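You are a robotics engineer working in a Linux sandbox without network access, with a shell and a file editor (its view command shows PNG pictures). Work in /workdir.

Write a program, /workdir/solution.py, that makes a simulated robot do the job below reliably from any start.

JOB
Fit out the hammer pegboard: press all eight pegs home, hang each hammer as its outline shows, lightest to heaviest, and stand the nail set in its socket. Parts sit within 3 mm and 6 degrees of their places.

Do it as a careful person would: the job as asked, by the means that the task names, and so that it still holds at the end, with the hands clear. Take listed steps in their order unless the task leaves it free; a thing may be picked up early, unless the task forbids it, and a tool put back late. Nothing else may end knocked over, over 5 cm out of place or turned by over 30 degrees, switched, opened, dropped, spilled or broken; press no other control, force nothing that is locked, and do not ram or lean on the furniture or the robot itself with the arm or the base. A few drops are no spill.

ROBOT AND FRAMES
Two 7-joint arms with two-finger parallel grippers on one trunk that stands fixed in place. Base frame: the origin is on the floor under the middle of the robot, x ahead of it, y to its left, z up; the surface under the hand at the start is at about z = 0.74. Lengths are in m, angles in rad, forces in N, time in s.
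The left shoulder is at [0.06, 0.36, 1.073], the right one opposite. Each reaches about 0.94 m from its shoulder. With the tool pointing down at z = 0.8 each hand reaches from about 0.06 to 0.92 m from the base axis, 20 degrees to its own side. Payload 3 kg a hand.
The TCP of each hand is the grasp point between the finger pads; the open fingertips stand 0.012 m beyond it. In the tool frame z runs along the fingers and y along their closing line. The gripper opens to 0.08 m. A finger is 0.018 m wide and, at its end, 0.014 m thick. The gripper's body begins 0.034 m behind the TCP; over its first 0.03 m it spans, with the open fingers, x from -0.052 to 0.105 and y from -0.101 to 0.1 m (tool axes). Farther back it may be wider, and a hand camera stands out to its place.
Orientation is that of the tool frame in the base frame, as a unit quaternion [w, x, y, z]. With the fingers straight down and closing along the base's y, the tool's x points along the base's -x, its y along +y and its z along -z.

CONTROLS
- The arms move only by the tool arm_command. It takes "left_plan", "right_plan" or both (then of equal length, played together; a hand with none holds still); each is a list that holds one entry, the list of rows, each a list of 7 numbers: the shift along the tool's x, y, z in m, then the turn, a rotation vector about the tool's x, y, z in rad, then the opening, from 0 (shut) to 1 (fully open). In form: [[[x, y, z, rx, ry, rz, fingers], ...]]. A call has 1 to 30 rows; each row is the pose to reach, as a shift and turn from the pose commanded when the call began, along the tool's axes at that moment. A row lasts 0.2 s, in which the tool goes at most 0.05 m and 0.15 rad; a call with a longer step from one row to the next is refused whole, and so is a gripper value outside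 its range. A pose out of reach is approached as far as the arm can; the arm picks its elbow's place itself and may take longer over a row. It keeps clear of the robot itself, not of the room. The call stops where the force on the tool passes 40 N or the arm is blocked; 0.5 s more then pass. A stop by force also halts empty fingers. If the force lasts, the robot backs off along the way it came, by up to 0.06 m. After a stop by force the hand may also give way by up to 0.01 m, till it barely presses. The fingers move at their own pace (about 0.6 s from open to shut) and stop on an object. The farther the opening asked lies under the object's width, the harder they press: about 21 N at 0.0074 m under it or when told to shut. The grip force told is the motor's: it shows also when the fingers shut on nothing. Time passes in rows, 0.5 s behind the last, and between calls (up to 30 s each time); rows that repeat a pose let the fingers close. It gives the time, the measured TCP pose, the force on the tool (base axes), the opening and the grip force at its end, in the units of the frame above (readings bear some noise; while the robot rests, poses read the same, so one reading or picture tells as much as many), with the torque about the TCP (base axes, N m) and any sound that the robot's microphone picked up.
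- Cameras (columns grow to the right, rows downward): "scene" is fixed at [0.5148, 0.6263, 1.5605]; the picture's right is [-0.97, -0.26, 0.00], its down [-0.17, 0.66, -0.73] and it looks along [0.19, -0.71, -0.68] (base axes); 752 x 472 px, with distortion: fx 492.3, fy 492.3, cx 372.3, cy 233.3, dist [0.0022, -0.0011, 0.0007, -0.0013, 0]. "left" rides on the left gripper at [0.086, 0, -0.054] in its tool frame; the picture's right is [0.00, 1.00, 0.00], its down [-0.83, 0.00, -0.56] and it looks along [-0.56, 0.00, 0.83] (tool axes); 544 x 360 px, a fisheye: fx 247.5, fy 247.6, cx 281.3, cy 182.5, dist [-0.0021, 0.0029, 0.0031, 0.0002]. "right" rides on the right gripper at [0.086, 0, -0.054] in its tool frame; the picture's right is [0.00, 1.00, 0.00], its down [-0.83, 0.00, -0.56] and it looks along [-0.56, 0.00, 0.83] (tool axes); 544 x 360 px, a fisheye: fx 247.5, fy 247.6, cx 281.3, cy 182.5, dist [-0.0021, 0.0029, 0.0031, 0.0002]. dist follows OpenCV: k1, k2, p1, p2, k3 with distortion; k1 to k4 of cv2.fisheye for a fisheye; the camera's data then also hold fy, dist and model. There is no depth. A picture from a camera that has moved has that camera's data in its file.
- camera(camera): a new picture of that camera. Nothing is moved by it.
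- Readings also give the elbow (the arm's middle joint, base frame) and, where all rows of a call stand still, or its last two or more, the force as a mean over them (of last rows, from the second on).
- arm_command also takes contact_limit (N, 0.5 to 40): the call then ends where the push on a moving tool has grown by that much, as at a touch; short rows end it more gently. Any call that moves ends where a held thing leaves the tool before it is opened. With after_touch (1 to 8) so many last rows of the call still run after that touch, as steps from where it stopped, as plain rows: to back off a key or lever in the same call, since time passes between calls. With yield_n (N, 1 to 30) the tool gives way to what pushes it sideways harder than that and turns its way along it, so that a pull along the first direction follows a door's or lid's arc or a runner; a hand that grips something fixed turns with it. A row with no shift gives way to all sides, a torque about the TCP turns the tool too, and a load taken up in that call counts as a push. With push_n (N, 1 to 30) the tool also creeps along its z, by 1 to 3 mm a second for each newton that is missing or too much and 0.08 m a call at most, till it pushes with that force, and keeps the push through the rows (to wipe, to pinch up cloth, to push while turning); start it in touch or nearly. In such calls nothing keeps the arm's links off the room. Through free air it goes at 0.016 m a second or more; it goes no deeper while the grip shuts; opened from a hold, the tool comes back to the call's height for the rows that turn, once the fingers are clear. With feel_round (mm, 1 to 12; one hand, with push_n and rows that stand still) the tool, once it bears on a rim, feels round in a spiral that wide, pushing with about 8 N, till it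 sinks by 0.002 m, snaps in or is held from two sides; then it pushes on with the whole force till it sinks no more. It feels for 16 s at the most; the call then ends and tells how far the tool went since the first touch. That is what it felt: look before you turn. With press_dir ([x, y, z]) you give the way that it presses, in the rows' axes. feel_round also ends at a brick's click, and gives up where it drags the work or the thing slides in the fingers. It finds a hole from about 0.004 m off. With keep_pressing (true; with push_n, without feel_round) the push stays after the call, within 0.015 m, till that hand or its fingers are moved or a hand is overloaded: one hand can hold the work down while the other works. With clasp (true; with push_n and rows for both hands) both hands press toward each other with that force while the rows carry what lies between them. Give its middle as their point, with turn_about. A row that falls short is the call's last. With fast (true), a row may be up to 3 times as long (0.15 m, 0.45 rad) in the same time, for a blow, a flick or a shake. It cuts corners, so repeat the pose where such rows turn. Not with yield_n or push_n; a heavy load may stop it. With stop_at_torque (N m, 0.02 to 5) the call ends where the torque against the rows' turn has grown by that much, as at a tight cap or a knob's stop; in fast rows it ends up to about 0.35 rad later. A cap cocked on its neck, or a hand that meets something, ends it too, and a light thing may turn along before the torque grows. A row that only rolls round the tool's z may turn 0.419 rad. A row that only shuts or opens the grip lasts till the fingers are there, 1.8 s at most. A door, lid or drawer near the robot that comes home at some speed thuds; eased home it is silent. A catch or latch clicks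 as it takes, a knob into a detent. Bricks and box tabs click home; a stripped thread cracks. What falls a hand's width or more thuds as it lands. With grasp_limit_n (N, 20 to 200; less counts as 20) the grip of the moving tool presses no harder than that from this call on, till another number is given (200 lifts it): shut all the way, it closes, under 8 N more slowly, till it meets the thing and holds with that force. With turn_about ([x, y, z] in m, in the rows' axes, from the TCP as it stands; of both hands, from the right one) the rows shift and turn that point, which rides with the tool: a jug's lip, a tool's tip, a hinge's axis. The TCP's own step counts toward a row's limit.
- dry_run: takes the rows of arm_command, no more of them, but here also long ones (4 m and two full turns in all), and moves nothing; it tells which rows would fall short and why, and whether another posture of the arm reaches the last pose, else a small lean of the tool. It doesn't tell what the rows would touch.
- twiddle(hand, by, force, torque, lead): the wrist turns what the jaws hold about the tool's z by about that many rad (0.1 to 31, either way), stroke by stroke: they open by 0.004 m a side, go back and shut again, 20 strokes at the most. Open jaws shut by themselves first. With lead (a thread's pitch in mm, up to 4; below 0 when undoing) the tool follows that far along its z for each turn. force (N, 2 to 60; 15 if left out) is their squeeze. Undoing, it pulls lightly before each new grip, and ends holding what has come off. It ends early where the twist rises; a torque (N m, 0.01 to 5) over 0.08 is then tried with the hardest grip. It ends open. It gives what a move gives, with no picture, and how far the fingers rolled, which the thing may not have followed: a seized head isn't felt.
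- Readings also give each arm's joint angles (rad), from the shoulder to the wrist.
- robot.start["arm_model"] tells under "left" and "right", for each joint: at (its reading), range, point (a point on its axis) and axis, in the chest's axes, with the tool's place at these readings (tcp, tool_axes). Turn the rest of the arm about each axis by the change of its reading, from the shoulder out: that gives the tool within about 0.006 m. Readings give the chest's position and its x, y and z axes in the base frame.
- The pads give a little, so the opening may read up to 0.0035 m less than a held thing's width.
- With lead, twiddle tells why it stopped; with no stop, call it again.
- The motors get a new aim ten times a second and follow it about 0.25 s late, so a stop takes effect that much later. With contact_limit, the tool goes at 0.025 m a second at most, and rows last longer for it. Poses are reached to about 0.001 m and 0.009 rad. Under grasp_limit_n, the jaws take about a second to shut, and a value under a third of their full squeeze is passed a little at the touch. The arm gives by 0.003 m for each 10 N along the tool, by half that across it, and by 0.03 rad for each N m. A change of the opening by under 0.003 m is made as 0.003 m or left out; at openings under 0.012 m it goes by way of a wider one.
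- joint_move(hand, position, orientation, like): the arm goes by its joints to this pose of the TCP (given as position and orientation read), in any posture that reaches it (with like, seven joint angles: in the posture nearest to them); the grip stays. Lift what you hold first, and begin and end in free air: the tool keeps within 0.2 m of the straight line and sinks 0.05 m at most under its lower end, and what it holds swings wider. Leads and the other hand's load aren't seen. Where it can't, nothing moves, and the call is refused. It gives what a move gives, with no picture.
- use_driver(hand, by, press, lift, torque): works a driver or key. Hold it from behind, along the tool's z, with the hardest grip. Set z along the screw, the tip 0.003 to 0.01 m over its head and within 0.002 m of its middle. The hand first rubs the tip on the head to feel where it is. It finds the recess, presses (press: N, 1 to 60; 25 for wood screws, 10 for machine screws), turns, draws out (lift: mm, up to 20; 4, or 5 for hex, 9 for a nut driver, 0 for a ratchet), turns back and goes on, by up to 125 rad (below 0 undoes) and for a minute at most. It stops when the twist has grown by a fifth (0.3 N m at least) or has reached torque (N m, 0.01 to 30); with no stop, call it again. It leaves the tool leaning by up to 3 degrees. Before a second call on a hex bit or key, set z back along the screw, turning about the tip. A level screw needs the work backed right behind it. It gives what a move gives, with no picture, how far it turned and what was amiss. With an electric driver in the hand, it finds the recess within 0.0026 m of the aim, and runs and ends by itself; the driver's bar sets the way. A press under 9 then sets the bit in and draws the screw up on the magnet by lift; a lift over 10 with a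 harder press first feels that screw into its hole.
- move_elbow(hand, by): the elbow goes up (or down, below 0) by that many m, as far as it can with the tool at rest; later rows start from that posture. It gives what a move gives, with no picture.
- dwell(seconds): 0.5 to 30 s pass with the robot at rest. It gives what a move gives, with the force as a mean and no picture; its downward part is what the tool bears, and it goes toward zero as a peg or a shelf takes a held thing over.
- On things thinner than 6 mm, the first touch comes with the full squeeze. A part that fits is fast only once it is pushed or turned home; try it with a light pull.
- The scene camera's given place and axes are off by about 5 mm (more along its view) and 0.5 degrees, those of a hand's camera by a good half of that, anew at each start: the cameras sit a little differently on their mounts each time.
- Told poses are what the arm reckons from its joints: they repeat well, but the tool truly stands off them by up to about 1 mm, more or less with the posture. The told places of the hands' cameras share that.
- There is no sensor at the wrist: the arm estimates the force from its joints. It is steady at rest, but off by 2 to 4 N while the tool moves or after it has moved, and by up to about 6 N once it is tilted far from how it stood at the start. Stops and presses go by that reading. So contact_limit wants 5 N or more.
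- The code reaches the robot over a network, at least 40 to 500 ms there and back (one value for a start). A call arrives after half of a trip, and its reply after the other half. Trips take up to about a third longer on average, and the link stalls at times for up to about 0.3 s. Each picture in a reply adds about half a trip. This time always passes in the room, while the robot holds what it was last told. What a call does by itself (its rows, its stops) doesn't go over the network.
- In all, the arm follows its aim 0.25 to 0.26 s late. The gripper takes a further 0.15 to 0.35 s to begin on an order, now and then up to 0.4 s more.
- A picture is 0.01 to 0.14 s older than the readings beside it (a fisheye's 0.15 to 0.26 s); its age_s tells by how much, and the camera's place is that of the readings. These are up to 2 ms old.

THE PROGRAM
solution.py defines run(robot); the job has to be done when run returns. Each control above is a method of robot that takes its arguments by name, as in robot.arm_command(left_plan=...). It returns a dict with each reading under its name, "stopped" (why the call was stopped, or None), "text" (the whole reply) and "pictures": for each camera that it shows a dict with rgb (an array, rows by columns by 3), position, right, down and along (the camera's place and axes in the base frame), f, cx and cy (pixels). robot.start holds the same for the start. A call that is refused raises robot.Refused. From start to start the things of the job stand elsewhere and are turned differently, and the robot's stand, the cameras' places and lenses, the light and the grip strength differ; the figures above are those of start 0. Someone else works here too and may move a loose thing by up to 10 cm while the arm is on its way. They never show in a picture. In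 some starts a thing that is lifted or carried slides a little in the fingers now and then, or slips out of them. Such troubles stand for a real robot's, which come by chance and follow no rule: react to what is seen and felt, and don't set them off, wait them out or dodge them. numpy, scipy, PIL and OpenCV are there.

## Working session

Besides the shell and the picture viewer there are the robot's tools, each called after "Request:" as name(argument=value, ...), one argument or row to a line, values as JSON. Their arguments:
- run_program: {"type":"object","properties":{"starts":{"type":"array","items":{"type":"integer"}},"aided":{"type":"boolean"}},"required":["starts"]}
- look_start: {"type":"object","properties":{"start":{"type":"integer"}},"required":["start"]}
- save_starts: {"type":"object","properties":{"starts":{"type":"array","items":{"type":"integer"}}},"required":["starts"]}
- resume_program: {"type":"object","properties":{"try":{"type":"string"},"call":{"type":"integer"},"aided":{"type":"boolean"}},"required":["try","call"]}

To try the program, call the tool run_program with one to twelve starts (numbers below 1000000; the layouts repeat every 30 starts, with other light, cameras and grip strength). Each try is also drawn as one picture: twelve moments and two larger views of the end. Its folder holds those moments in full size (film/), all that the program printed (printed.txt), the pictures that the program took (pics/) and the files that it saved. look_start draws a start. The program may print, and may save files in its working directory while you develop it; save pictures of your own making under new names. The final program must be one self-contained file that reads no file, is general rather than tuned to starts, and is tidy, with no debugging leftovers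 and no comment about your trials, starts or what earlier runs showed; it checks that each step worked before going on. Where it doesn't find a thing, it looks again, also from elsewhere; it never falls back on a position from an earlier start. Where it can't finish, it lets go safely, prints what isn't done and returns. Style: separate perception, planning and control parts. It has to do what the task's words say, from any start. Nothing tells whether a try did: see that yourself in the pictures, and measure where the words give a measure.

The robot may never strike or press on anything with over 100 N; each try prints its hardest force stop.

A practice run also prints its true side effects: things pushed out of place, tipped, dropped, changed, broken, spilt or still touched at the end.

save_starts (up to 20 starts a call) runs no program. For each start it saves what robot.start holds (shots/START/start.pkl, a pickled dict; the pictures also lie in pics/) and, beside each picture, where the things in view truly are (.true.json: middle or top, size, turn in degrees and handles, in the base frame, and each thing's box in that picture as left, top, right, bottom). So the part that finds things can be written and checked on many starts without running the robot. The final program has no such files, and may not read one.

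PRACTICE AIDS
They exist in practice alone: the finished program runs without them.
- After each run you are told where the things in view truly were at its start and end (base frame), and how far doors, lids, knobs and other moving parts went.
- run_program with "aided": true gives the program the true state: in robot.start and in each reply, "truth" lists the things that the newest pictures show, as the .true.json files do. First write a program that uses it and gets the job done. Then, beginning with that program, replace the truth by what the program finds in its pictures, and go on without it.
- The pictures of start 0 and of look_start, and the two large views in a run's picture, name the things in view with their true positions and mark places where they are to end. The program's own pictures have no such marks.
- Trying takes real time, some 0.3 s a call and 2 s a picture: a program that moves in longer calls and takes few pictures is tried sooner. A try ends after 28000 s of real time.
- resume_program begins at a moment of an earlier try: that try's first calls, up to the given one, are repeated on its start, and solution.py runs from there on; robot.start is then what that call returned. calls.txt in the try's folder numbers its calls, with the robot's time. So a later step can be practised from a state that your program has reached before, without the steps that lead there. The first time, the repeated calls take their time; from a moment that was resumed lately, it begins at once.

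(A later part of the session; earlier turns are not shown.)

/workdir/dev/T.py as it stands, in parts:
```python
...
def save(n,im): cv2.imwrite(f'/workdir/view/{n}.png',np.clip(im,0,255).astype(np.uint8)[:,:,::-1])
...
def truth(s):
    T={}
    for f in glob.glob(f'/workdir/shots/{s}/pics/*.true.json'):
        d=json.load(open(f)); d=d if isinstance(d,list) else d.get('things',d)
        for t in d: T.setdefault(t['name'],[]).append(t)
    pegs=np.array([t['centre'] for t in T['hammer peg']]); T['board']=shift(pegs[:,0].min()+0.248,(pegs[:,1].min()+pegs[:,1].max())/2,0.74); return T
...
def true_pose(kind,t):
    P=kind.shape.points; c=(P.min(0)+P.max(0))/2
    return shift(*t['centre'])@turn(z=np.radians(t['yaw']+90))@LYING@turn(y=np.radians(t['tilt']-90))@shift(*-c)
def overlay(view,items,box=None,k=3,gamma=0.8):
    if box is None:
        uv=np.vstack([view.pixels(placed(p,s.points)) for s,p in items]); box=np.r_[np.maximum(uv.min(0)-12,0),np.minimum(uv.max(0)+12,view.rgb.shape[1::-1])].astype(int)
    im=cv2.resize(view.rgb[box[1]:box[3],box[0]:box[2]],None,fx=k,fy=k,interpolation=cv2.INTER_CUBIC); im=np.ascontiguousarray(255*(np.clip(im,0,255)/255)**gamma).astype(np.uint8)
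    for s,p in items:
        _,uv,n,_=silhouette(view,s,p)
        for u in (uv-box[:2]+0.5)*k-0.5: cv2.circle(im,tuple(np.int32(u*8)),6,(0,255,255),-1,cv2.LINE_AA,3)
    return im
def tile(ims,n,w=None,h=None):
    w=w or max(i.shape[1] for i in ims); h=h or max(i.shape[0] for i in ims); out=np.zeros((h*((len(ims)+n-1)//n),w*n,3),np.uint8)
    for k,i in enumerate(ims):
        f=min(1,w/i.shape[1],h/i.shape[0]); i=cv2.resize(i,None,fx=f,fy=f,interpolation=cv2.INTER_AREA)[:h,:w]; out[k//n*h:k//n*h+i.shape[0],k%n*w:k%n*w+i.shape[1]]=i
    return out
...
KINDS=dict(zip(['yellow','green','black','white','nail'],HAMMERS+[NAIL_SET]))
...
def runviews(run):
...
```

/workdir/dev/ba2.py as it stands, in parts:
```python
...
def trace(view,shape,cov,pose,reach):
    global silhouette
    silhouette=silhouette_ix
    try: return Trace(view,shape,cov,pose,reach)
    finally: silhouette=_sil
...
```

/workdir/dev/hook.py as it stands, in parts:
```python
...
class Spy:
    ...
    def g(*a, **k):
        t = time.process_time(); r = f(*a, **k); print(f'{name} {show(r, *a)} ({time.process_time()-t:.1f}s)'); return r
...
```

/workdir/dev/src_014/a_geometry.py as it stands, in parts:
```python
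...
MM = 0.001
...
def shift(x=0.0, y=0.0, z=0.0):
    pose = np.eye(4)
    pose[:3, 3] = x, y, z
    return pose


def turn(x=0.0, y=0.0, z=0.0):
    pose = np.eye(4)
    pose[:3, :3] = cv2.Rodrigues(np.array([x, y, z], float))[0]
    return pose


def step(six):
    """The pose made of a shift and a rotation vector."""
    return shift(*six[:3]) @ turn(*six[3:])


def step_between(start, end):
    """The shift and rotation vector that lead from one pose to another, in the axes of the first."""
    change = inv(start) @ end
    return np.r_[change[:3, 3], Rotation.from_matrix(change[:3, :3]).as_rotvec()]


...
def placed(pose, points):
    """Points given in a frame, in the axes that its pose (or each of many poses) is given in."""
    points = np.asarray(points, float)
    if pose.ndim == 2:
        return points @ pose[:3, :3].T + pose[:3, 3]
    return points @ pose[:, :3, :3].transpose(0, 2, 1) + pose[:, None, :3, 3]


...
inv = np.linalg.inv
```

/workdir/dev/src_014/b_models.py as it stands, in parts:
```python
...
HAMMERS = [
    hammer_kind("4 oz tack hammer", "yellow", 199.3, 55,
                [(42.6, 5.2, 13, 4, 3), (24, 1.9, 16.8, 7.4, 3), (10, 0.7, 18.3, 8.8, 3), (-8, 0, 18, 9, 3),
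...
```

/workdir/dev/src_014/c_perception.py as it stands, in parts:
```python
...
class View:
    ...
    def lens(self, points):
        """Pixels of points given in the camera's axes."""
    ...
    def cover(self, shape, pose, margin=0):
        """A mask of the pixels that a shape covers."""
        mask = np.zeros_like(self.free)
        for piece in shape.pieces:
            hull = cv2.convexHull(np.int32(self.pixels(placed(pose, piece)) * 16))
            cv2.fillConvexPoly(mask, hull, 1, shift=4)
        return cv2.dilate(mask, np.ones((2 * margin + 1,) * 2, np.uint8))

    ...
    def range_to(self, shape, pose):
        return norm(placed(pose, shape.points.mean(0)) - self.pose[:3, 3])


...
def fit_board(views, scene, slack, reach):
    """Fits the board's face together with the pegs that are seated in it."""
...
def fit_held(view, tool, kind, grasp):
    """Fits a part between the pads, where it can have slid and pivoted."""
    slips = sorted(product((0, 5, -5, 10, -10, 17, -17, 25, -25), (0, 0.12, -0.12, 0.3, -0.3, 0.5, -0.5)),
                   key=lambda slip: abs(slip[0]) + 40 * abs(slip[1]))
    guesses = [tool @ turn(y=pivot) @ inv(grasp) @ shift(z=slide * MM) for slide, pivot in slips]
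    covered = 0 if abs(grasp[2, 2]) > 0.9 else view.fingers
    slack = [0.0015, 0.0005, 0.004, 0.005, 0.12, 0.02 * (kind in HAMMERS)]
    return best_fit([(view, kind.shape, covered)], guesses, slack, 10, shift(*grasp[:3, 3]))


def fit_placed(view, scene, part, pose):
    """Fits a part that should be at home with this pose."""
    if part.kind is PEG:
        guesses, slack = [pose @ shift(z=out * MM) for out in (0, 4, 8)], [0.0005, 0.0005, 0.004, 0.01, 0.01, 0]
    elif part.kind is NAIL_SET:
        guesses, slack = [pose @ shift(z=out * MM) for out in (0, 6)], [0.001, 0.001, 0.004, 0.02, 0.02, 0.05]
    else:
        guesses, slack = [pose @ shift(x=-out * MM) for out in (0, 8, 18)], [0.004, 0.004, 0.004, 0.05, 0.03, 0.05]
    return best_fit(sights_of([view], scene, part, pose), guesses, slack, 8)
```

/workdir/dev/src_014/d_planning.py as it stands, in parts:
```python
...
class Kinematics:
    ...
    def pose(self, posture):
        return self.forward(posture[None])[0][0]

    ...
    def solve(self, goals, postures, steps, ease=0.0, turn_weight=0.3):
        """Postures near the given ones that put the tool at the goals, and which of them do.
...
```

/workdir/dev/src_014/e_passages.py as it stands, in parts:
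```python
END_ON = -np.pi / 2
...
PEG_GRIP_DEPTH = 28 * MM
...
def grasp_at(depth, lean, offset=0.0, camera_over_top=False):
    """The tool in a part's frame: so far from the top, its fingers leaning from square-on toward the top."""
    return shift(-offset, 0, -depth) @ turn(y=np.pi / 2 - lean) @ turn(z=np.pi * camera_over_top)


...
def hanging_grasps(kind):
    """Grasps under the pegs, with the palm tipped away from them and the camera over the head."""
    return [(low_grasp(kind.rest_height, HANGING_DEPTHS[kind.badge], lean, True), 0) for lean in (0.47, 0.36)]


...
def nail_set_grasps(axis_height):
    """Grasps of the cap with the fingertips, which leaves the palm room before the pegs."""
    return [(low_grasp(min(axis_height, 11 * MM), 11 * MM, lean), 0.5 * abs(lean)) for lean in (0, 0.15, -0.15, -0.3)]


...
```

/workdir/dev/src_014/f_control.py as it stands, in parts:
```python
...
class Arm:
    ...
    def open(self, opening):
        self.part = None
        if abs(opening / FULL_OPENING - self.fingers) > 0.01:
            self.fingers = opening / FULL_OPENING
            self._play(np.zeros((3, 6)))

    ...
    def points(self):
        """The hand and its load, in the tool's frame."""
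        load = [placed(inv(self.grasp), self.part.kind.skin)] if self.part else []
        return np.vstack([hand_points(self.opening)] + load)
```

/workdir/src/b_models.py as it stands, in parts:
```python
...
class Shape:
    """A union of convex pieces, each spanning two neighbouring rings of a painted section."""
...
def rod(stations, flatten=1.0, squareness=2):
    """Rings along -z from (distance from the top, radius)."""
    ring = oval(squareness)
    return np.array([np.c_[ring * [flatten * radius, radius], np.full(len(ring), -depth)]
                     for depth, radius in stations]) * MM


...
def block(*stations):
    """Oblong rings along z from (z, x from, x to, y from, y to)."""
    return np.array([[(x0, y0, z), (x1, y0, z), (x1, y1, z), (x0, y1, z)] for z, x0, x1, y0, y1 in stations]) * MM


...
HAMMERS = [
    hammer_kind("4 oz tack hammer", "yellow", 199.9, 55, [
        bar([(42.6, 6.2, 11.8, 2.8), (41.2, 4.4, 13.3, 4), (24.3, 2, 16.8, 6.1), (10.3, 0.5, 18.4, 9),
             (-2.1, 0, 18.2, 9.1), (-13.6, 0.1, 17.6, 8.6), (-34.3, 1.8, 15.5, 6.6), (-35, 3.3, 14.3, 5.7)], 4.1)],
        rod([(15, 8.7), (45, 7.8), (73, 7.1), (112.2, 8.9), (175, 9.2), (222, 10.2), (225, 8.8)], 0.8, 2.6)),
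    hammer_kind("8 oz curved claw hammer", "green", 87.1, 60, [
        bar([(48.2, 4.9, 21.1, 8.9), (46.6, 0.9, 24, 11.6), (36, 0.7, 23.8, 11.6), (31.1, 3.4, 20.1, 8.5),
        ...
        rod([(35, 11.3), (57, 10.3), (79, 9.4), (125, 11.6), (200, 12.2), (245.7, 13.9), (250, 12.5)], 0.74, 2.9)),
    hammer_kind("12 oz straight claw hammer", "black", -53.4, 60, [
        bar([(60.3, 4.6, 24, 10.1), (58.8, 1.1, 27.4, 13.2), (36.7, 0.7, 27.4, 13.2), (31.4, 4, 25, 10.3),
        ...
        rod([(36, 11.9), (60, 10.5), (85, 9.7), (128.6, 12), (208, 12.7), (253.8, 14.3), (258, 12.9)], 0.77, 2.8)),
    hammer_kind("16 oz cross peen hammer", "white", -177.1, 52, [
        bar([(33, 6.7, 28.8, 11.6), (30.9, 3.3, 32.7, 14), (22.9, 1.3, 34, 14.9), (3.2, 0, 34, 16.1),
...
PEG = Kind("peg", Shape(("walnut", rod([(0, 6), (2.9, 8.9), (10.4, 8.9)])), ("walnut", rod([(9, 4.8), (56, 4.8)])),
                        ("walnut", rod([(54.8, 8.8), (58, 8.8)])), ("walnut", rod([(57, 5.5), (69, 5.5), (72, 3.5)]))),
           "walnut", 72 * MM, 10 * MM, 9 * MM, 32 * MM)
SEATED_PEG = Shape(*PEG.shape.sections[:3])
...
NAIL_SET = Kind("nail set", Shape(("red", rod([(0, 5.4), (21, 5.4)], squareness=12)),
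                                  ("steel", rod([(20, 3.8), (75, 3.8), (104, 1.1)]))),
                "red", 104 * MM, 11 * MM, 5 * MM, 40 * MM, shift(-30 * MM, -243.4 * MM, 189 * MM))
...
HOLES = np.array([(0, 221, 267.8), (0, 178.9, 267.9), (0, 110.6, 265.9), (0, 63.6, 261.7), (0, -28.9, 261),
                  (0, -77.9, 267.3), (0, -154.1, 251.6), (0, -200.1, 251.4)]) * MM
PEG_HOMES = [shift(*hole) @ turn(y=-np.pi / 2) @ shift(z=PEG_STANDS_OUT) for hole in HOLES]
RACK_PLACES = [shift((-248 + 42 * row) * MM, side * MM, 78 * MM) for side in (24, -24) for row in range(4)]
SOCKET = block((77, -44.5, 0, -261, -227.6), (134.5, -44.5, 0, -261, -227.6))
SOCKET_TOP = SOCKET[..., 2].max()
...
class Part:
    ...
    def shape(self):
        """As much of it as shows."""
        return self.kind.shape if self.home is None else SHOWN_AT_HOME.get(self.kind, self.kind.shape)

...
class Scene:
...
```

View /workdir/view/cal.png

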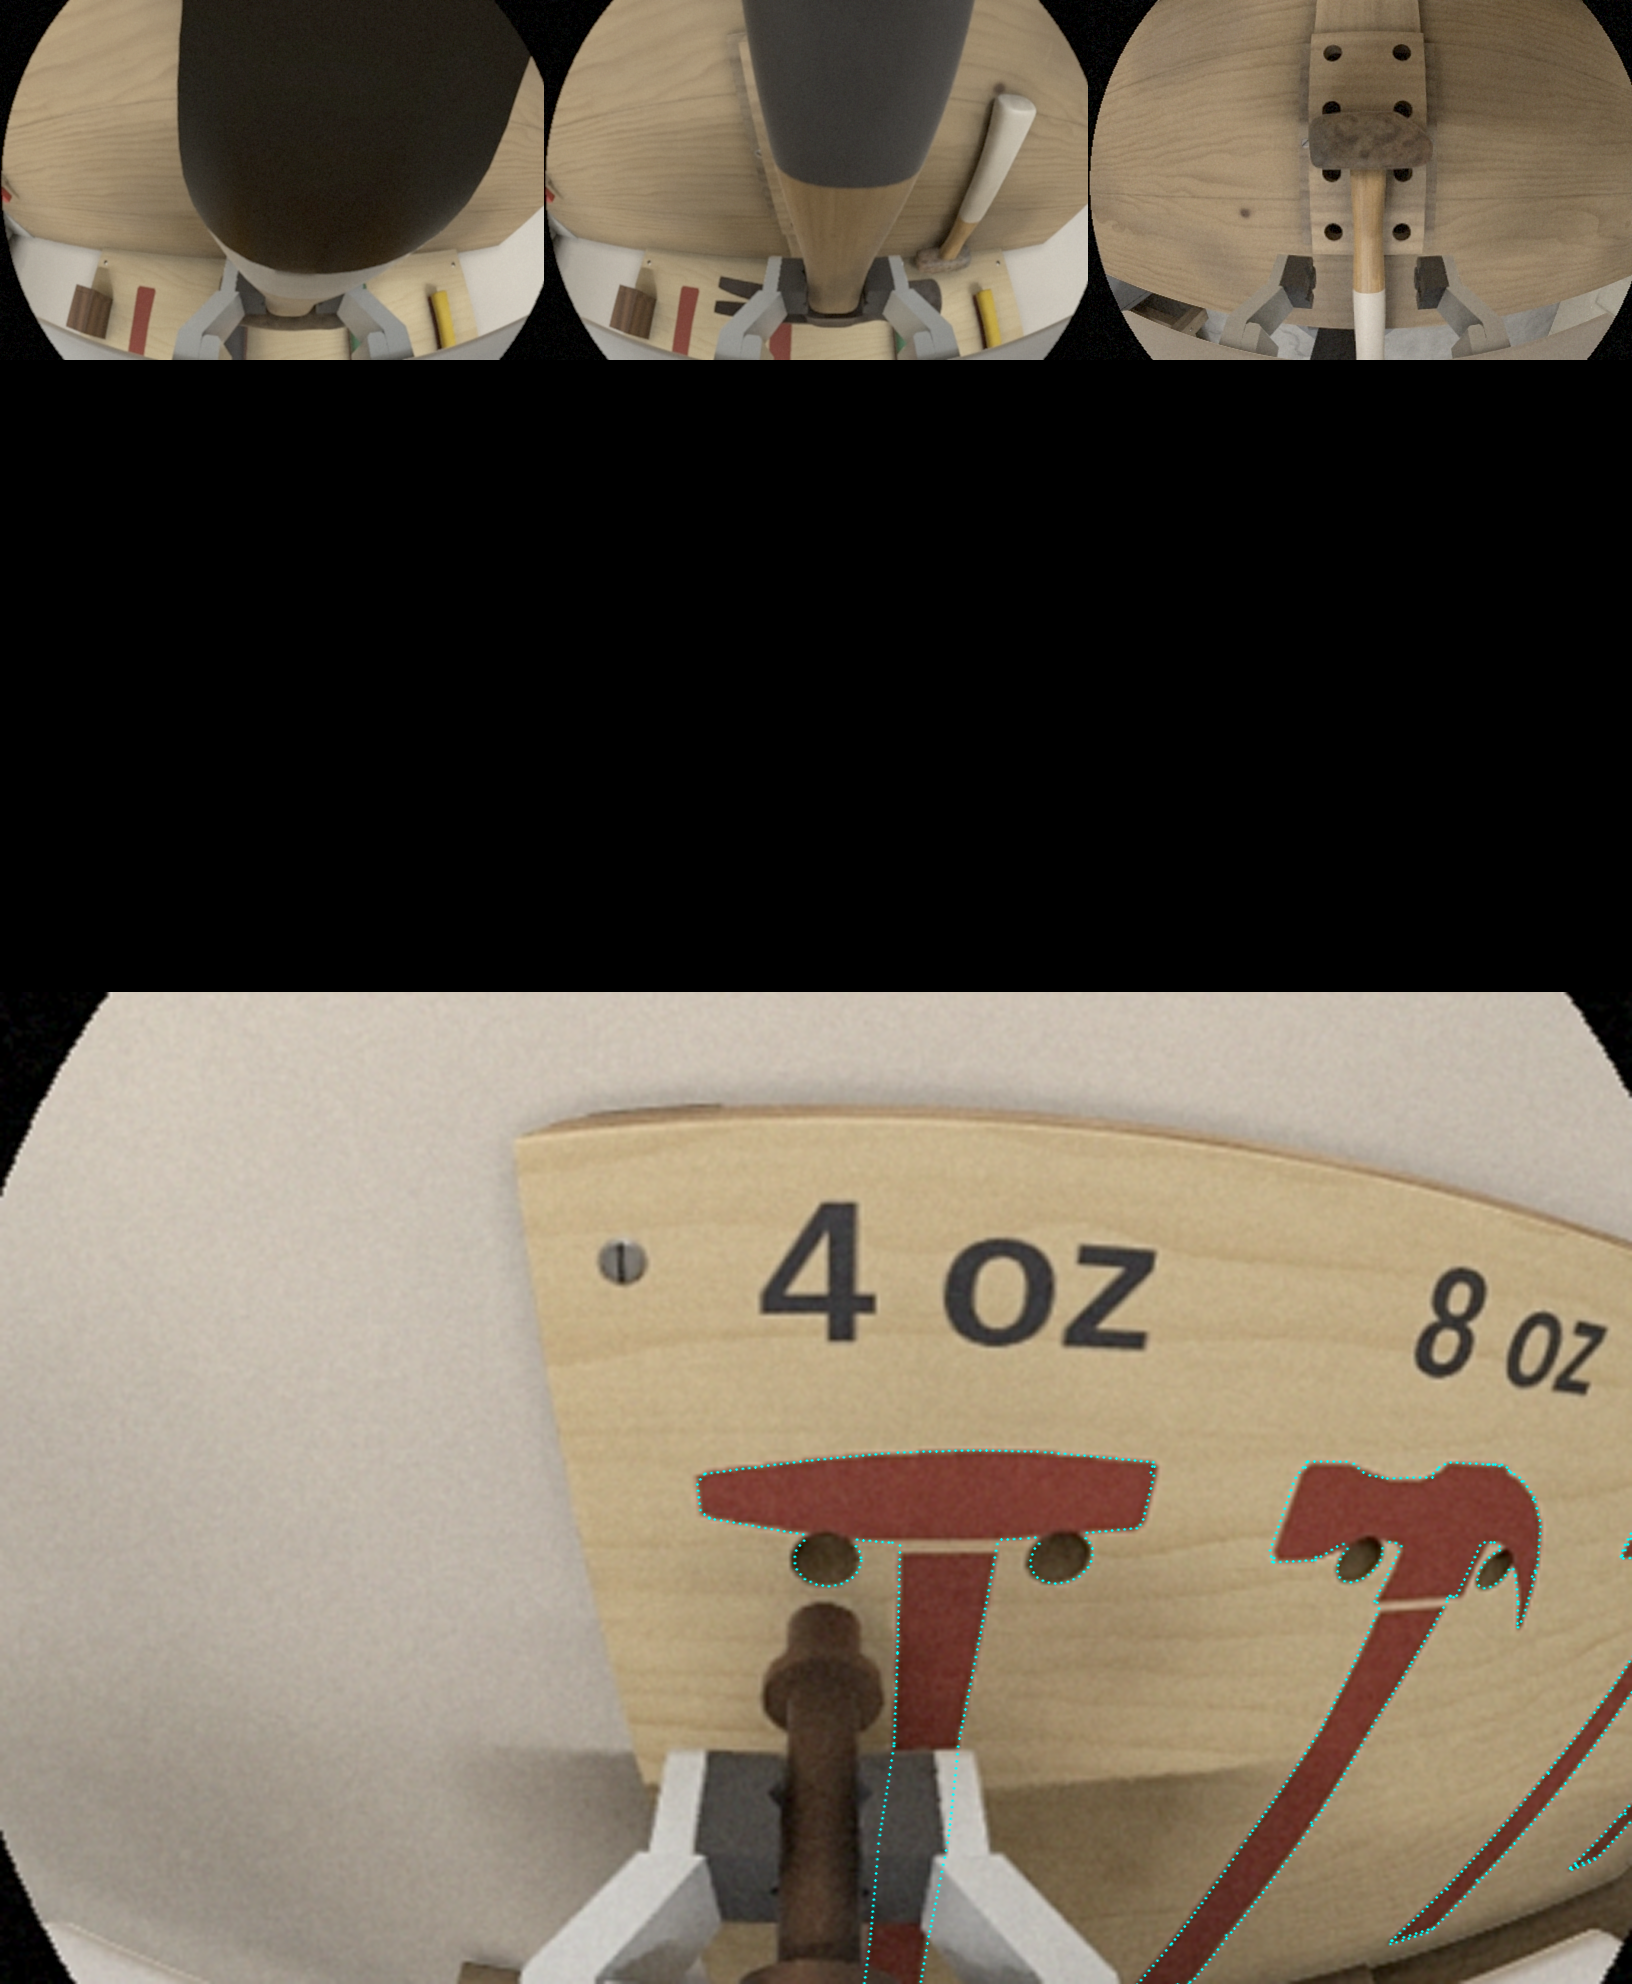

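```bash
cd /workdir; cat > dev/ev.py <<'E'
exec(open('/workdir/dev/T.py').read())
import re
def tpose(kind,t):
    P=kind.shape.points; c=(P.min(0)+P.max(0))/2
    if t['tilt']<45: return shift(*t['centre'])@turn(z=np.radians(t['yaw']+90))@shift(*-c)
    return true_pose(kind,t)
def cen(kind,pose): P=kind.shape.points; return placed(pose,(P.min(0)+P.max(0))/2)
def scene_of(v,B):
    parts={}
    for t in v.truth or []:
        if 'hammer peg' in t['name']:
            if t['tilt']>80 and t['centre'][0]>B[0,3]-0.027:
                k=int(np.argmin(abs(HOLES[:,1]+B[1,3]-t['centre'][1]))); p=Part(PEG,B@PEG_HOMES[k],PEG_HOMES[k],True)
            else: k=100+len(parts); p=Part(PEG,shift(*t['centre'])@(shift(z=0.036) if t['tilt']<45 else turn(y=-np.pi/2)@shift(z=0.036)))
            p.t=t; parts[k]=p
        for key,kind in KINDS.items():
            if ('nail set' if key=='nail' else key) in t['name']:
                p=Part(kind,tpose(kind,t)); p.t=t; parts[key]=p
                if t['tilt']<45 and t['centre'][0]>B[0,3]-0.045: p.home,p.done=kind.home,True
    return Scene(B,list(parts.values())),parts
def marks(run,pat):
    n=0; out=[]
    for l in open(glob.glob(f'/workdir/runs/{run}/printed.txt')[0]):
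        if l.startswith('  #'): n=int(l.split()[0][1:])
        m=re.match(pat,l)
        if m: out.append((n+2,m))
    return out
RUNS=['013_start3','014_start0','014_start1','014_start2','014_start11']
U=np.array([1e3,1e3,1e3,57.3,57.3,57.3])
E
cat > dev/ev1.py <<'E'
exec(open('/workdir/dev/ev.py').read())
res={}
for run in RUNS:
    S,L,V=runviews(run); B=truth(int(run.split('start')[1]))['board']
    for n,m in marks(run,r'fit_(held|placed) (\w+)'):
        if n not in V: continue
        v=V[n]; sc,parts=scene_of(v,B); key=m[2]
        if key=='walnut':
            c=[p for p in parts.values() if p.kind is PEG and p.t['tilt']>45]
            if not c: continue
            part=min(c,key=lambda p:abs(placed(inv(v.tool),p.t['centre'])[:2]).sum())
        else: part=parts.get({'red':'nail'}.get(key,key))
        if part is None or (key!='walnut' and part.t['tilt']>45): continue
        if m[1]=='held':
            sc.parts.remove(part)
            if key=='walnut': gs=[grasp_at(PEG_GRIP_DEPTH,END_ON+t) for t in (0,0.12,-0.12,0.24,-0.24)]; g=min(gs,key=lambda g:abs((v.tool@inv(g))[:3,2]-[-1,0,0]).sum()); part.home=None
            elif key=='red': g=min([g for g,_ in nail_set_grasps(0.016)],key=lambda g:-(v.tool@inv(g))[2,2])
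            else: g=min([g for g,_ in hanging_grasps(part.kind)],key=lambda g:-(v.tool@inv(g))[2,2])
            t=time.time(); f=fit_held(v,v.tool,part.kind,g); t=time.time()-t; v.fingers|=v.cover(part.shape,f.pose,4); b=fit_board([v],sc,0.003,8)
        else:
            if part.home is None: continue
            part.done=False; b=fit_board([v],sc,0.003,8); t=time.time(); f=fit_placed(v,sc,part,b.pose@part.home); t=time.time()-t
        rel=B@inv(b.pose)@f.pose; e=(cen(part.kind,rel)-part.t['centre'])*1000
        yaw=np.degrees(np.arctan2(-rel[0,1],rel[1,1]))-(part.t['yaw']+90) if key!='walnut' else 0
        res.setdefault((m[1],key),[]).append(np.r_[f.support,b.support,e,yaw,step_between(B,b.pose@shift(*(inv(B)@part.pose)[:3,3])@inv(shift(*(inv(B)@part.pose)[:3,3])))[5]*57.3,(placed(b.pose@inv(B),part.pose[:3,3])-part.pose[:3,3])*1000,t])
        if len(sys.argv)>1 and key in sys.argv[1:]: print(run,n,m[1],key,res[m[1],key][-1].round(2),'rel',(step_between(part.kind.home,inv(B)@rel)*U).round(1) if key!='walnut' else '')
print('sup bsup | ex ey ez eyaw | byaw bx by bz | t')
for k,r in sorted(res.items()): r=np.array(r); print(k,len(r),'\n  ',r.mean(0).round(2),'\n  ',r.std(0).round(2),'min',r[:,0].min().round(2))
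E
python3 - <<'E'
s=open('/workdir/src/c_perception.py').read()
s=s.replace("slack = [0.0015, 0.0005, 0.004, 0.005, 0.12, 0.02 * (kind in HAMMERS)]","slack = [0.0015, 0.0005, 0.004, 0.012, 0.12, 0.06 * (kind in HAMMERS)]")
s=s.replace("[0.004, 0.004, 0.004, 0.05, 0.03, 0.05]","[0.004, 0.004, 0.004, 0.05, 0.02, 0.08]")
open('/workdir/src/c_perception.py','w').write(s)
E
python3 dev/ev1.py
```

```text
sup bsup | ex ey ez eyaw | byaw bx by bz | t
('held', 'black') 5 
   [ 0.9   0.91  0.26  0.62 -0.44 -0.05 -0.08  0.64  0.97  0.79  0.18] 
   [0.02 0.07 0.7  0.98 0.3  0.37 0.2  0.4  1.36 0.23 0.09] min 0.87
('held', 'green') 21 
   [ 0.88  0.89 -0.04  1.24 -0.3   0.1   0.08  0.35  0.16  0.73  0.1 ] 
   [0.01 0.05 0.56 0.42 0.4  0.27 0.18 0.38 1.22 0.4  0.08] min 0.86
('held', 'red') 4 
   [ 0.76  0.92 -0.71  0.2  -3.06 -0.09  0.05  0.63  0.92 -0.97  0.72] 
   [0.05 0.03 0.53 0.29 0.64 1.11 0.1  0.7  0.34 0.62 1.11] min 0.67
('held', 'walnut') 44 
   [ 0.89  0.89  0.03  0.2   0.2   0.    0.09  0.6  -0.13  0.59  0.09] 
   [0.06 0.07 0.68 0.78 0.51 0.   0.31 0.66 0.88 0.58 0.29] min 0.65
('held', 'white') 3 
   [ 0.94  0.87 -0.78  0.05  0.32 -0.52 -0.01  0.8   0.44  0.05  0.13] 
   [0.01 0.05 2.4  0.26 0.61 0.28 0.09 0.33 0.24 0.85 0.06] min 0.93
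('held', 'yellow') 18 
   [ 0.93  0.94  0.5   0.09  0.28  0.4   0.1  -0.12 -0.07  0.7   0.06] 
   [0.04 0.04 4.34 0.52 0.78 1.36 0.23 0.56 0.48 0.82 0.01] min 0.83
('placed', 'black') 13 
   [ 0.94  0.91 -0.44  1.25  0.39 -0.61  0.14  0.29  0.04 -0.15  0.06] 
   [0.02 0.02 0.72 0.56 0.48 0.43 0.22 0.86 1.23 0.89 0.01] min 0.9
('placed', 'green') 28 
   [ 0.96  0.9   0.18  1.13  0.14  0.26 -0.03  0.4   0.13  0.51  0.05] 
   [0.04 0.04 0.92 0.65 1.18 0.79 0.24 0.5  1.18 0.82 0.01] min 0.75
('placed', 'red') 10 
   [ 0.85  0.91 -0.63 -0.07 -0.25 -1.61 -0.01  0.49  0.03 -0.49  0.03] 
   [0.1  0.04 0.68 0.63 1.52 7.68 0.38 1.62 1.05 0.87 0.01] min 0.64
('placed', 'walnut') 41 
   [ 0.99  0.94 -0.26  0.05  0.07  0.    0.04  0.84 -0.04  0.57  0.03] 
   [0.02 0.04 0.78 0.56 0.38 0.   0.19 0.58 0.79 0.61 0.  ] min 0.93
('placed', 'white') 6 
   [ 0.94  0.91 -0.16  0.01  1.72 -0.77  0.03 -0.04  0.43 -1.06  0.04] 
   [0.04 0.03 0.43 0.28 0.62 0.74 0.12 0.55 0.54 0.41 0.01] min 0.89
('placed', 'yellow') 25 
   [ 0.97  0.92  1.68  0.69  0.53  1.28  0.1  -0.26 -0.03  0.3   0.04] 
   [0.02 0.04 1.19 0.34 0.68 3.56 0.26 0.57 0.63 1.06 0.01] min 0.92
```

```bash
cd /workdir; cat > dev/ba5.py <<'E'
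exec(open('/workdir/dev/ba2.py').read()); exec(open('/workdir/dev/ev.py').read().split('\n',1)[1])
th=np.r_[[199.3,86.2,-53.9,-177.7],[290]*4,(HOLES[:,1:]*1000).ravel(),5.9,0,77,134.5,-44.5,-261,-227.6,0,0]; th0=th.copy()
sg=np.r_[[1]*8,[0.5]*16,0.5,0.3,1,1,1,1,1,0.3,0.01]
def holes(t): return np.c_[np.zeros(8),t[8:24].reshape(8,2)]*MM
def board(t):
    return Shape(*[("outline",placed(shift(0,t[i]*MM,t[4+i]*MM),r)*[0,1,1]+[t[25]*MM,0,0]) for i,k in enumerate(HAMMERS) for _,r in k.shape.sections],
      *[("hole",h+rod([(0,t[24])]*2)[...,::-1]) for h in holes(t)],("socket",block((t[26],t[28],0,t[29],t[30]),(t[27],t[28],0,t[29],t[30]))))
def row(t,ks): return Shape(*[(p,placed(shift(*holes(t)[k])@turn(y=-np.pi/2+t[32])@shift(z=(58+t[31])*MM),r)) for k in ks for p,r in SEATED_PEG.sections])
views=[]
for run in RUNS:
    S,L,V=runviews(run); B=truth(int(run.split('start')[1]))['board']; cnt={}
    held={n for n,m in marks(run,'fit_held')}
    for n,m in marks(run,'fit_board'):
        if n not in V or any(w is V[n] for w in views): continue
        v=V[n]; sc,parts=scene_of(v,B); ks=[k for k in parts if isinstance(k,int) and k<100 and abs(parts[k].t['tilt']-90)<1 and parts[k].t['centre'][0]>B[0,3]-0.0235]
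        cell=tuple(np.int32(v.pose[:3,3]*30)); cnt[cell]=cnt.get(cell,0)+1
        if cnt[cell]>2: continue
        big=lambda ps: v.fingers|np.uint8(sum([v.cover(p.shape,p.pose,8 if n in held and v.range_to(p.shape,p.pose)<0.16 else 3) for p in ps],v.fingers*0)>0)
        v.m1=big(sc.parts); v.m2=big([p for k,p in parts.items() if k not in ks]); v.ks=ks; v.B=B; v.pose0=v.pose.copy(); v.read=None; v.run=run; views.append(v)
print(len(views)); n=len(th); N=n+6*len(views)
for reach,fs in [(6,0),(4,0),(3,1),(2.5,1),(2,1),(2,1)]:
    H=np.zeros((N,N)); g=np.zeros(N); sup=[]; cache={}; bias={}
    def add(cols,J,r,w): Jw=J.T*w; H[np.ix_(cols,cols)]+=Jw@J; g[cols]+=Jw@r
    def model(ks):
        if ks not in cache:
            f=board if ks is None else lambda t:row(t,ks); sh=f(th); cache[ks]=sh,np.stack([(f(th+0.001*u).points-sh.points)/0.001 for u in np.eye(n)],-1)
        return cache[ks]
    for vi,v in enumerate(views):
        for ks,m in [(None,v.m1)]+[(tuple(v.ks),v.m2)]*bool(v.ks):
            sh,D=model(ks); tr=trace(v,sh,m,v.B,reach)
            if len(tr.points)<10: continue
            P=tr.points[:,:3]; A,Bi,w=tr.points[:,3].astype(int),tr.points[:,4].astype(int),tr.points[:,5]
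            T=inv(v.pose)@v.B; C=placed(T,P); px=v.lens(C); r=((px-tr.found)*tr.normals).sum(1)
            Gc=np.stack([((v.lens(C+1e-5*u)-px)*tr.normals).sum(1)/1e-5 for u in np.eye(3)],1); Go=Gc@T[:3,:3]
            Js=np.einsum('ij,ijk->ik',Go,D[Bi]*(1-w)[:,None,None]+D[A]*w[:,None,None])*fs
            tol=0.3*reach; W=tr.strength/(1+(r/tol)**2)**2/(2*tol)**2
            add(np.r_[np.arange(n),n+6*vi+np.arange(6)],np.c_[Js,-Gc,-np.cross(C,Gc)],r,W); sup.append(np.mean(tr.strength*(abs(r)<1.2)))
            for p in set(tr.paints): k=(tr.paints==p)&(abs(r)<1.2); bias.setdefault(p,[]).extend(r[k])
        add(n+6*vi+np.arange(6),np.eye(6),step_between(v.pose0,v.pose),1/np.array([0.0007]*3+[0.002]*3)**2)
    add(np.arange(n),np.eye(n),th-th0,1/sg**2)
    add(np.arange(8,24),np.ones((1,16))*np.tile([1,0],8)/8,np.array([th[8:24:2].mean()-np.mean([220.8,178.9,110.6,63.7,-28.9,-77.9,-154,-200])]),np.ones(1)/0.01**2)
    d=-np.linalg.solve(H,g); th+=d[:n]
    for vi,v in enumerate(views): v.pose=v.pose@step(d[n+6*vi:n+6*vi+6])
    print(np.mean(sup),{k:round(float(np.mean(b)),2) for k,b in bias.items()},flush=True)
print(th[:8].round(2)); print(th[8:24].round(2).reshape(8,2).T); print(th[24:].round(3))
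E=np.array([np.r_[(v.pose-v.pose0)[:3,3]*1000,step_between(v.pose0,v.pose)[3:]*57.3] for v in views]); print(E.mean(0),E.std(0))
E
time python3 dev/ba5.py
```

```text
163
0.6221738 {np.str_('socket'): -0.04, np.str_('outline'): -0.03, np.str_('hole'): 0.04, np.str_('walnut'): 0.03}
0.8736433 {np.str_('socket'): -0.03, np.str_('outline'): 0.03, np.str_('hole'): 0.13, np.str_('walnut'): -0.05}
0.9217514 {np.str_('socket'): -0.01, np.str_('outline'): 0.05, np.str_('hole'): 0.12, np.str_('walnut'): -0.07}
0.94008917 {np.str_('socket'): 0.02, np.str_('outline'): 0.06, np.str_('hole'): 0.09, np.str_('walnut'): -0.07}
0.9443791 {np.str_('socket'): 0.03, np.str_('outline'): 0.06, np.str_('hole'): 0.09, np.str_('walnut'): -0.07}
0.9453592 {np.str_('socket'): 0.03, np.str_('outline'): 0.06, np.str_('hole'): 0.09, np.str_('walnut'): -0.07}
[ 199.27   86.35  -53.57 -177.6   289.99  290.1   290.7   290.69]
[[ 220.88  178.75  110.56   63.53  -28.55  -77.6  -154.11 -200.2 ]
 [ 267.89  268.    266.39  261.99  261.52  268.01  252.34  252.12]]
[   5.935    0.337   78.335  135.649  -44.448 -261.068 -227.523   -0.289   -0.003]
[-0.1364 -0.2321 -0.0562 -0.0515  0.0197 -0.074 ] [0.3751 0.6656 0.5374 0.1044 0.105  0.1181]
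real	0m58.798s
user	1m0.943s
sys	0m10.394s
```

```bash
cd /workdir; python3 - <<'E'
s=open('/workdir/src/b_models.py').read()
s=s.replace('"yellow", 199.9','"yellow", 199.3').replace('"green", 87.1','"green", 86.3').replace('"black", -53.4','"black", -53.7').replace('"white", -177.1','"white", -177.6')
a=s.index('HOLES = '); b=s.index('PEG_HOMES =')
s=s[:a]+'''HOLES = np.array([(0, 220.9, 267.9), (0, 178.8, 268), (0, 110.6, 266.2), (0, 63.6, 261.8), (0, -28.6, 260.9),
                  (0, -77.7, 267.3), (0, -154.1, 251.6), (0, -200.2, 251.5)]) * MM
'''+s[b:]
s=s.replace("SOCKET = block((77, -44.5, 0, -261, -227.6), (134.5, -44.5, 0, -261, -227.6))","SOCKET = block((77.6, -44.8, 0, -261, -227.5), (135, -44.8, 0, -261, -227.5))")
open('/workdir/src/b_models.py','w').write(s)
E
python3 dev/ev1.py walnut red | grep -v "placed walnut" | sed 's/  */ /g' | awk '/held walnut/{split($0,a,"["); split(a[2],b," "); if (b[3]^2+b[4]^2+b[5]^2<1.3) next} {print}' | cut -c1-170
cat > /tmp/a.py <<'E'
exec(open('/workdir/dev/ev.py').read())
ims=[]
for run in ('014_start1','014_start0'):
    S,L,V=runviews(run)
    n=[n for n,m in marks(run,'fit_held red')][0]; v=V[n]; sc,parts=scene_of(v,truth(1)['board'])
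    ims.append(overlay(v,[(NAIL_SET.shape,parts['nail'].pose)],k=2.5))
    n=[n for n,m in marks(run,'update red')][-1]-0; n=max(k for k in V if k<=n); v=V[n]; sc,parts=scene_of(v,truth(1)['board'])
    ims.append(overlay(v,[(NAIL_SET.shape,parts['nail'].pose)],k=4))
save('cal',tile(ims,4,400,650))
E
python3 /tmp/a.py
```

```text
013_start3 29 held walnut [ 0.94 0.97 -1.04 0.12 0.79 0. -0.22 1.65 0.27 0.04 0.05] rel 
013_start3 130 held walnut [ 0.93 0.88 -0.66 0.96 0.16 0. 0.52 0.83 -0.79 0.04 0.04] rel 
013_start3 153 held walnut [ 0.92 0.91 1.05 -0.49 0.22 0. 0.82 -0.14 -0.46 0.34 0.04] rel 
013_start3 382 held red [ 0.67 0.91 -0.06 -0.82 -4.51 -0.83 0.03 1.14 1.35 -0.22 2.33] rel [ 2.9 -0.4 49.2 -1.2 5.8 23.2]
013_start3 388 placed red [ 0.64 0.9 -0.84 -0.31 -1.92 -24.51 -0.32 -0.15 0.47 0.16 0.06] rel [ 0.2 -0.5 -1.9 0.6 0.1 -0.5]
014_start0 107 held walnut [ 0.93 0.85 0.49 0.86 0.87 0. 0.41 0.66 -0.86 0.92 0.06] rel 
014_start0 607 held red [ 0.8 0.88 -1.45 -0.23 -3.73 1.77 0.24 0.99 2.03 -1.39 0.04] rel [-32.3 -2.9 54.3 0. 0.1 -0.2]
014_start0 613 placed red [ 0.77 0.9 -0.8 -0.07 -2.63 2.04 0.23 0.16 2.23 -2.14 0.03] rel [ 0.2 -0.6 -2.6 -0. -0. 0. ]
014_start0 627 placed red [ 0.9 0.88 -1.12 0.35 1.29 1.84 0.51 3.15 -1.04 -0.98 0.03] rel [ 0. -0.1 1.3 -0.2 0.2 -0.2]
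014_start0 639 placed red [ 0.82 0.9 -1.04 0.46 1.31 1.82 0.47 2.93 -0.55 -0.74 0.03] rel [ 0.1 -0. 1.3 -0.2 0.1 -0.2]
014_start0 651 placed red [ 0.88 0.9 -1.05 0.47 1.16 1.84 0.52 3.42 -1.08 -0.76 0.02] rel [ 0.1 -0. 1.2 -0.1 0.1 -0.2]
014_start1 34 held walnut [ 0.9 0.94 -1.43 -0.44 0.36 0. -0.2 1.75 0.62 -0.14 0.05] rel 
014_start1 189 held walnut [ 0.93 0.96 -0.44 -1.2 -0.66 0. -0.29 1.23 0.99 1. 0.05] rel 
014_start1 596 held red [ 0.78 0.93 -1.56 0.08 -2.51 -0.49 0.1 1.44 1.13 0.15 0.14] rel [-34.7 -1.7 51.5 0.2 -0.1 -0.5]
014_start1 602 placed red [ 0.86 0.95 0.65 -0.71 0.75 0.37 -0.27 0.01 0.91 -0.11 0.03] rel [-0.3 -0.5 0.8 0.2 0.1 0.4]
014_start1 616 placed red [ 0.93 0.91 0.62 -1.34 -1.01 0.05 -0.17 -0.64 -0.53 -1.52 0.03] rel [-0.4 -0.7 -1. -0.3 -0. 0.1]
014_start2 84 held walnut [ 0.92 0.94 -0.64 0.88 0.8 0. 0.18 0.84 -1.03 0.15 0.06] rel 
014_start2 109 held walnut [ 0.94 0.91 0. 1.04 1.2 0. 0.1 0.48 -1.23 -0.04 0.05] rel 
014_start2 135 held walnut [ 0.87 0.72 -0.38 1.54 0.85 0. 0.69 0.94 -2.55 0.08 0.05] rel 
014_start2 140 held walnut [ 0.77 0.66 0.63 -1.19 -0.66 0. -0.16 0.16 0.33 1.07 0.05] rel 
014_start2 178 held walnut [ 0.65 0.82 -2.08 -1.31 -0.34 0. -0.21 1.31 -0.92 0.82 2.94] rel 
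014_start11 414 held red [ 0.78 0.98 -0.49 -0.05 -3.54 -0.95 -0.04 -0.34 0.98 -0.35 0.06] rel [-32.4 -2. 53.5 0.3 0.1 0.1]
014_start11 420 placed red [ 0.77 0.98 -0.64 -0.65 -2.61 0.84 -0.2 -0.27 1.17 0.02 0.03] rel [ 0.3 -1.2 -2.6 -0.1 -0.1 0.8]
014_start11 434 placed red [ 0.95 0.96 -1.39 -0.06 0.92 -0.23 0.1 -0.6 -0.17 -0.43 0.03] rel [-0.1 -0.3 0.9 -0.4 0.3 -0.2]
014_start11 446 placed red [ 0.95 0.97 -1.37 -0.12 1.08 -0.23 0.07 -0.67 0.07 -0.36 0.04] rel [-0.1 -0.4 1.1 -0.4 0.3 -0.2]
sup bsup | ex ey ez eyaw | byaw bx by bz | t
('held', 'black') 5 
 [ 0.9 0.91 0.34 0.78 -0.39 -0.19 0.06 0.56 0.81 0.74 0.22] 
 [0.02 0.06 0.72 0.99 0.31 0.4 0.23 0.24 1.48 0.23 0.12] min 0.87
('held', 'green') 21 
 [ 0.88 0.87 0.02 1.12 -0.38 0.06 0.13 0.3 0.29 0.81 0.12] 
 [0.01 0.05 0.56 0.34 0.4 0.27 0.16 0.39 1.23 0.34 0.08] min 0.86
('held', 'red') 4 
 [ 0.76 0.93 -0.89 -0.25 -3.57 -0.12 0.08 0.81 1.38 -0.45 0.64] 
 [0.05 0.04 0.63 0.35 0.71 1.1 0.11 0.68 0.4 0.57 0.98] min 0.67
('held', 'walnut') 44 
 [ 0.89 0.89 -0.03 -0.05 0.23 0. 0.1 0.66 0.11 0.56 0.12] 
 [0.06 0.08 0.63 0.65 0.5 0. 0.28 0.5 0.82 0.59 0.43] min 0.65
('held', 'white') 3 
 [ 0.94 0.89 -0.63 0.05 0.3 -0.57 0.05 0.65 0.44 0.08 0.15] 
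 [0.01 0.06 2.44 0.27 0.63 0.26 0.1 0.29 0.15 0.84 0.07] min 0.93
('held', 'yellow') 18 
 [ 0.93 0.93 0.35 -0.17 0.34 0.4 0.1 0.03 0.2 0.64 0.07] 
 [0.04 0.05 4.28 0.49 0.82 1.35 0.21 0.63 0.51 0.86 0.01] min 0.83
('placed', 'black') 13 
 [ 0.95 0.92 -0.43 0.96 0.51 -0.6 0.14 0.28 0.34 -0.28 0.06] 
 [0.02 0.03 0.66 0.36 0.5 0.46 0.26 0.83 1.21 0.94 0.01] min 0.9
('placed', 'green') 28 
 [0.96 0.89 0.27 0.93 0.09 0.29 0.01 0.35 0.33 0.55 0.06] 
 [0.04 0.05 0.9 0.63 1.19 0.78 0.23 0.47 1.17 0.84 0.01] min 0.75
('placed', 'red') 10 
 [ 0.85 0.93 -0.7 -0.2 -0.17 -1.62 0.09 0.74 0.15 -0.69 0.03] 
 [0.09 0.03 0.7 0.55 1.6 7.68 0.31 1.62 1. 0.68 0.01] min 0.64
('placed', 'walnut') 41 
 [ 0.98 0.95 -0.46 -0.08 0.14 0. 0.07 0.78 0.35 0.54 0.03] 
 [0.02 0.04 0.84 0.56 0.41 0. 0.2 0.5 0.72 0.61 0. ] min 0.91
('placed', 'white') 6 
 [ 0.94 0.91 -0.26 -0. 1.83 -0.86 0.01 0.14 0.44 -1.19 0.05] 
 [0.03 0.03 0.41 0.23 0.6 0.69 0.15 0.55 0.6 0.47 0.01] min 0.89
('placed', 'yellow') 25 
 [ 0.97 0.92 1.48 0.51 0.61 1.39 0.09 -0.04 0.14 0.22 0.05] 
 [0.02 0.04 1.07 0.35 0.69 3.51 0.22 0.57 0.67 1.05 0.01] min 0.93
```

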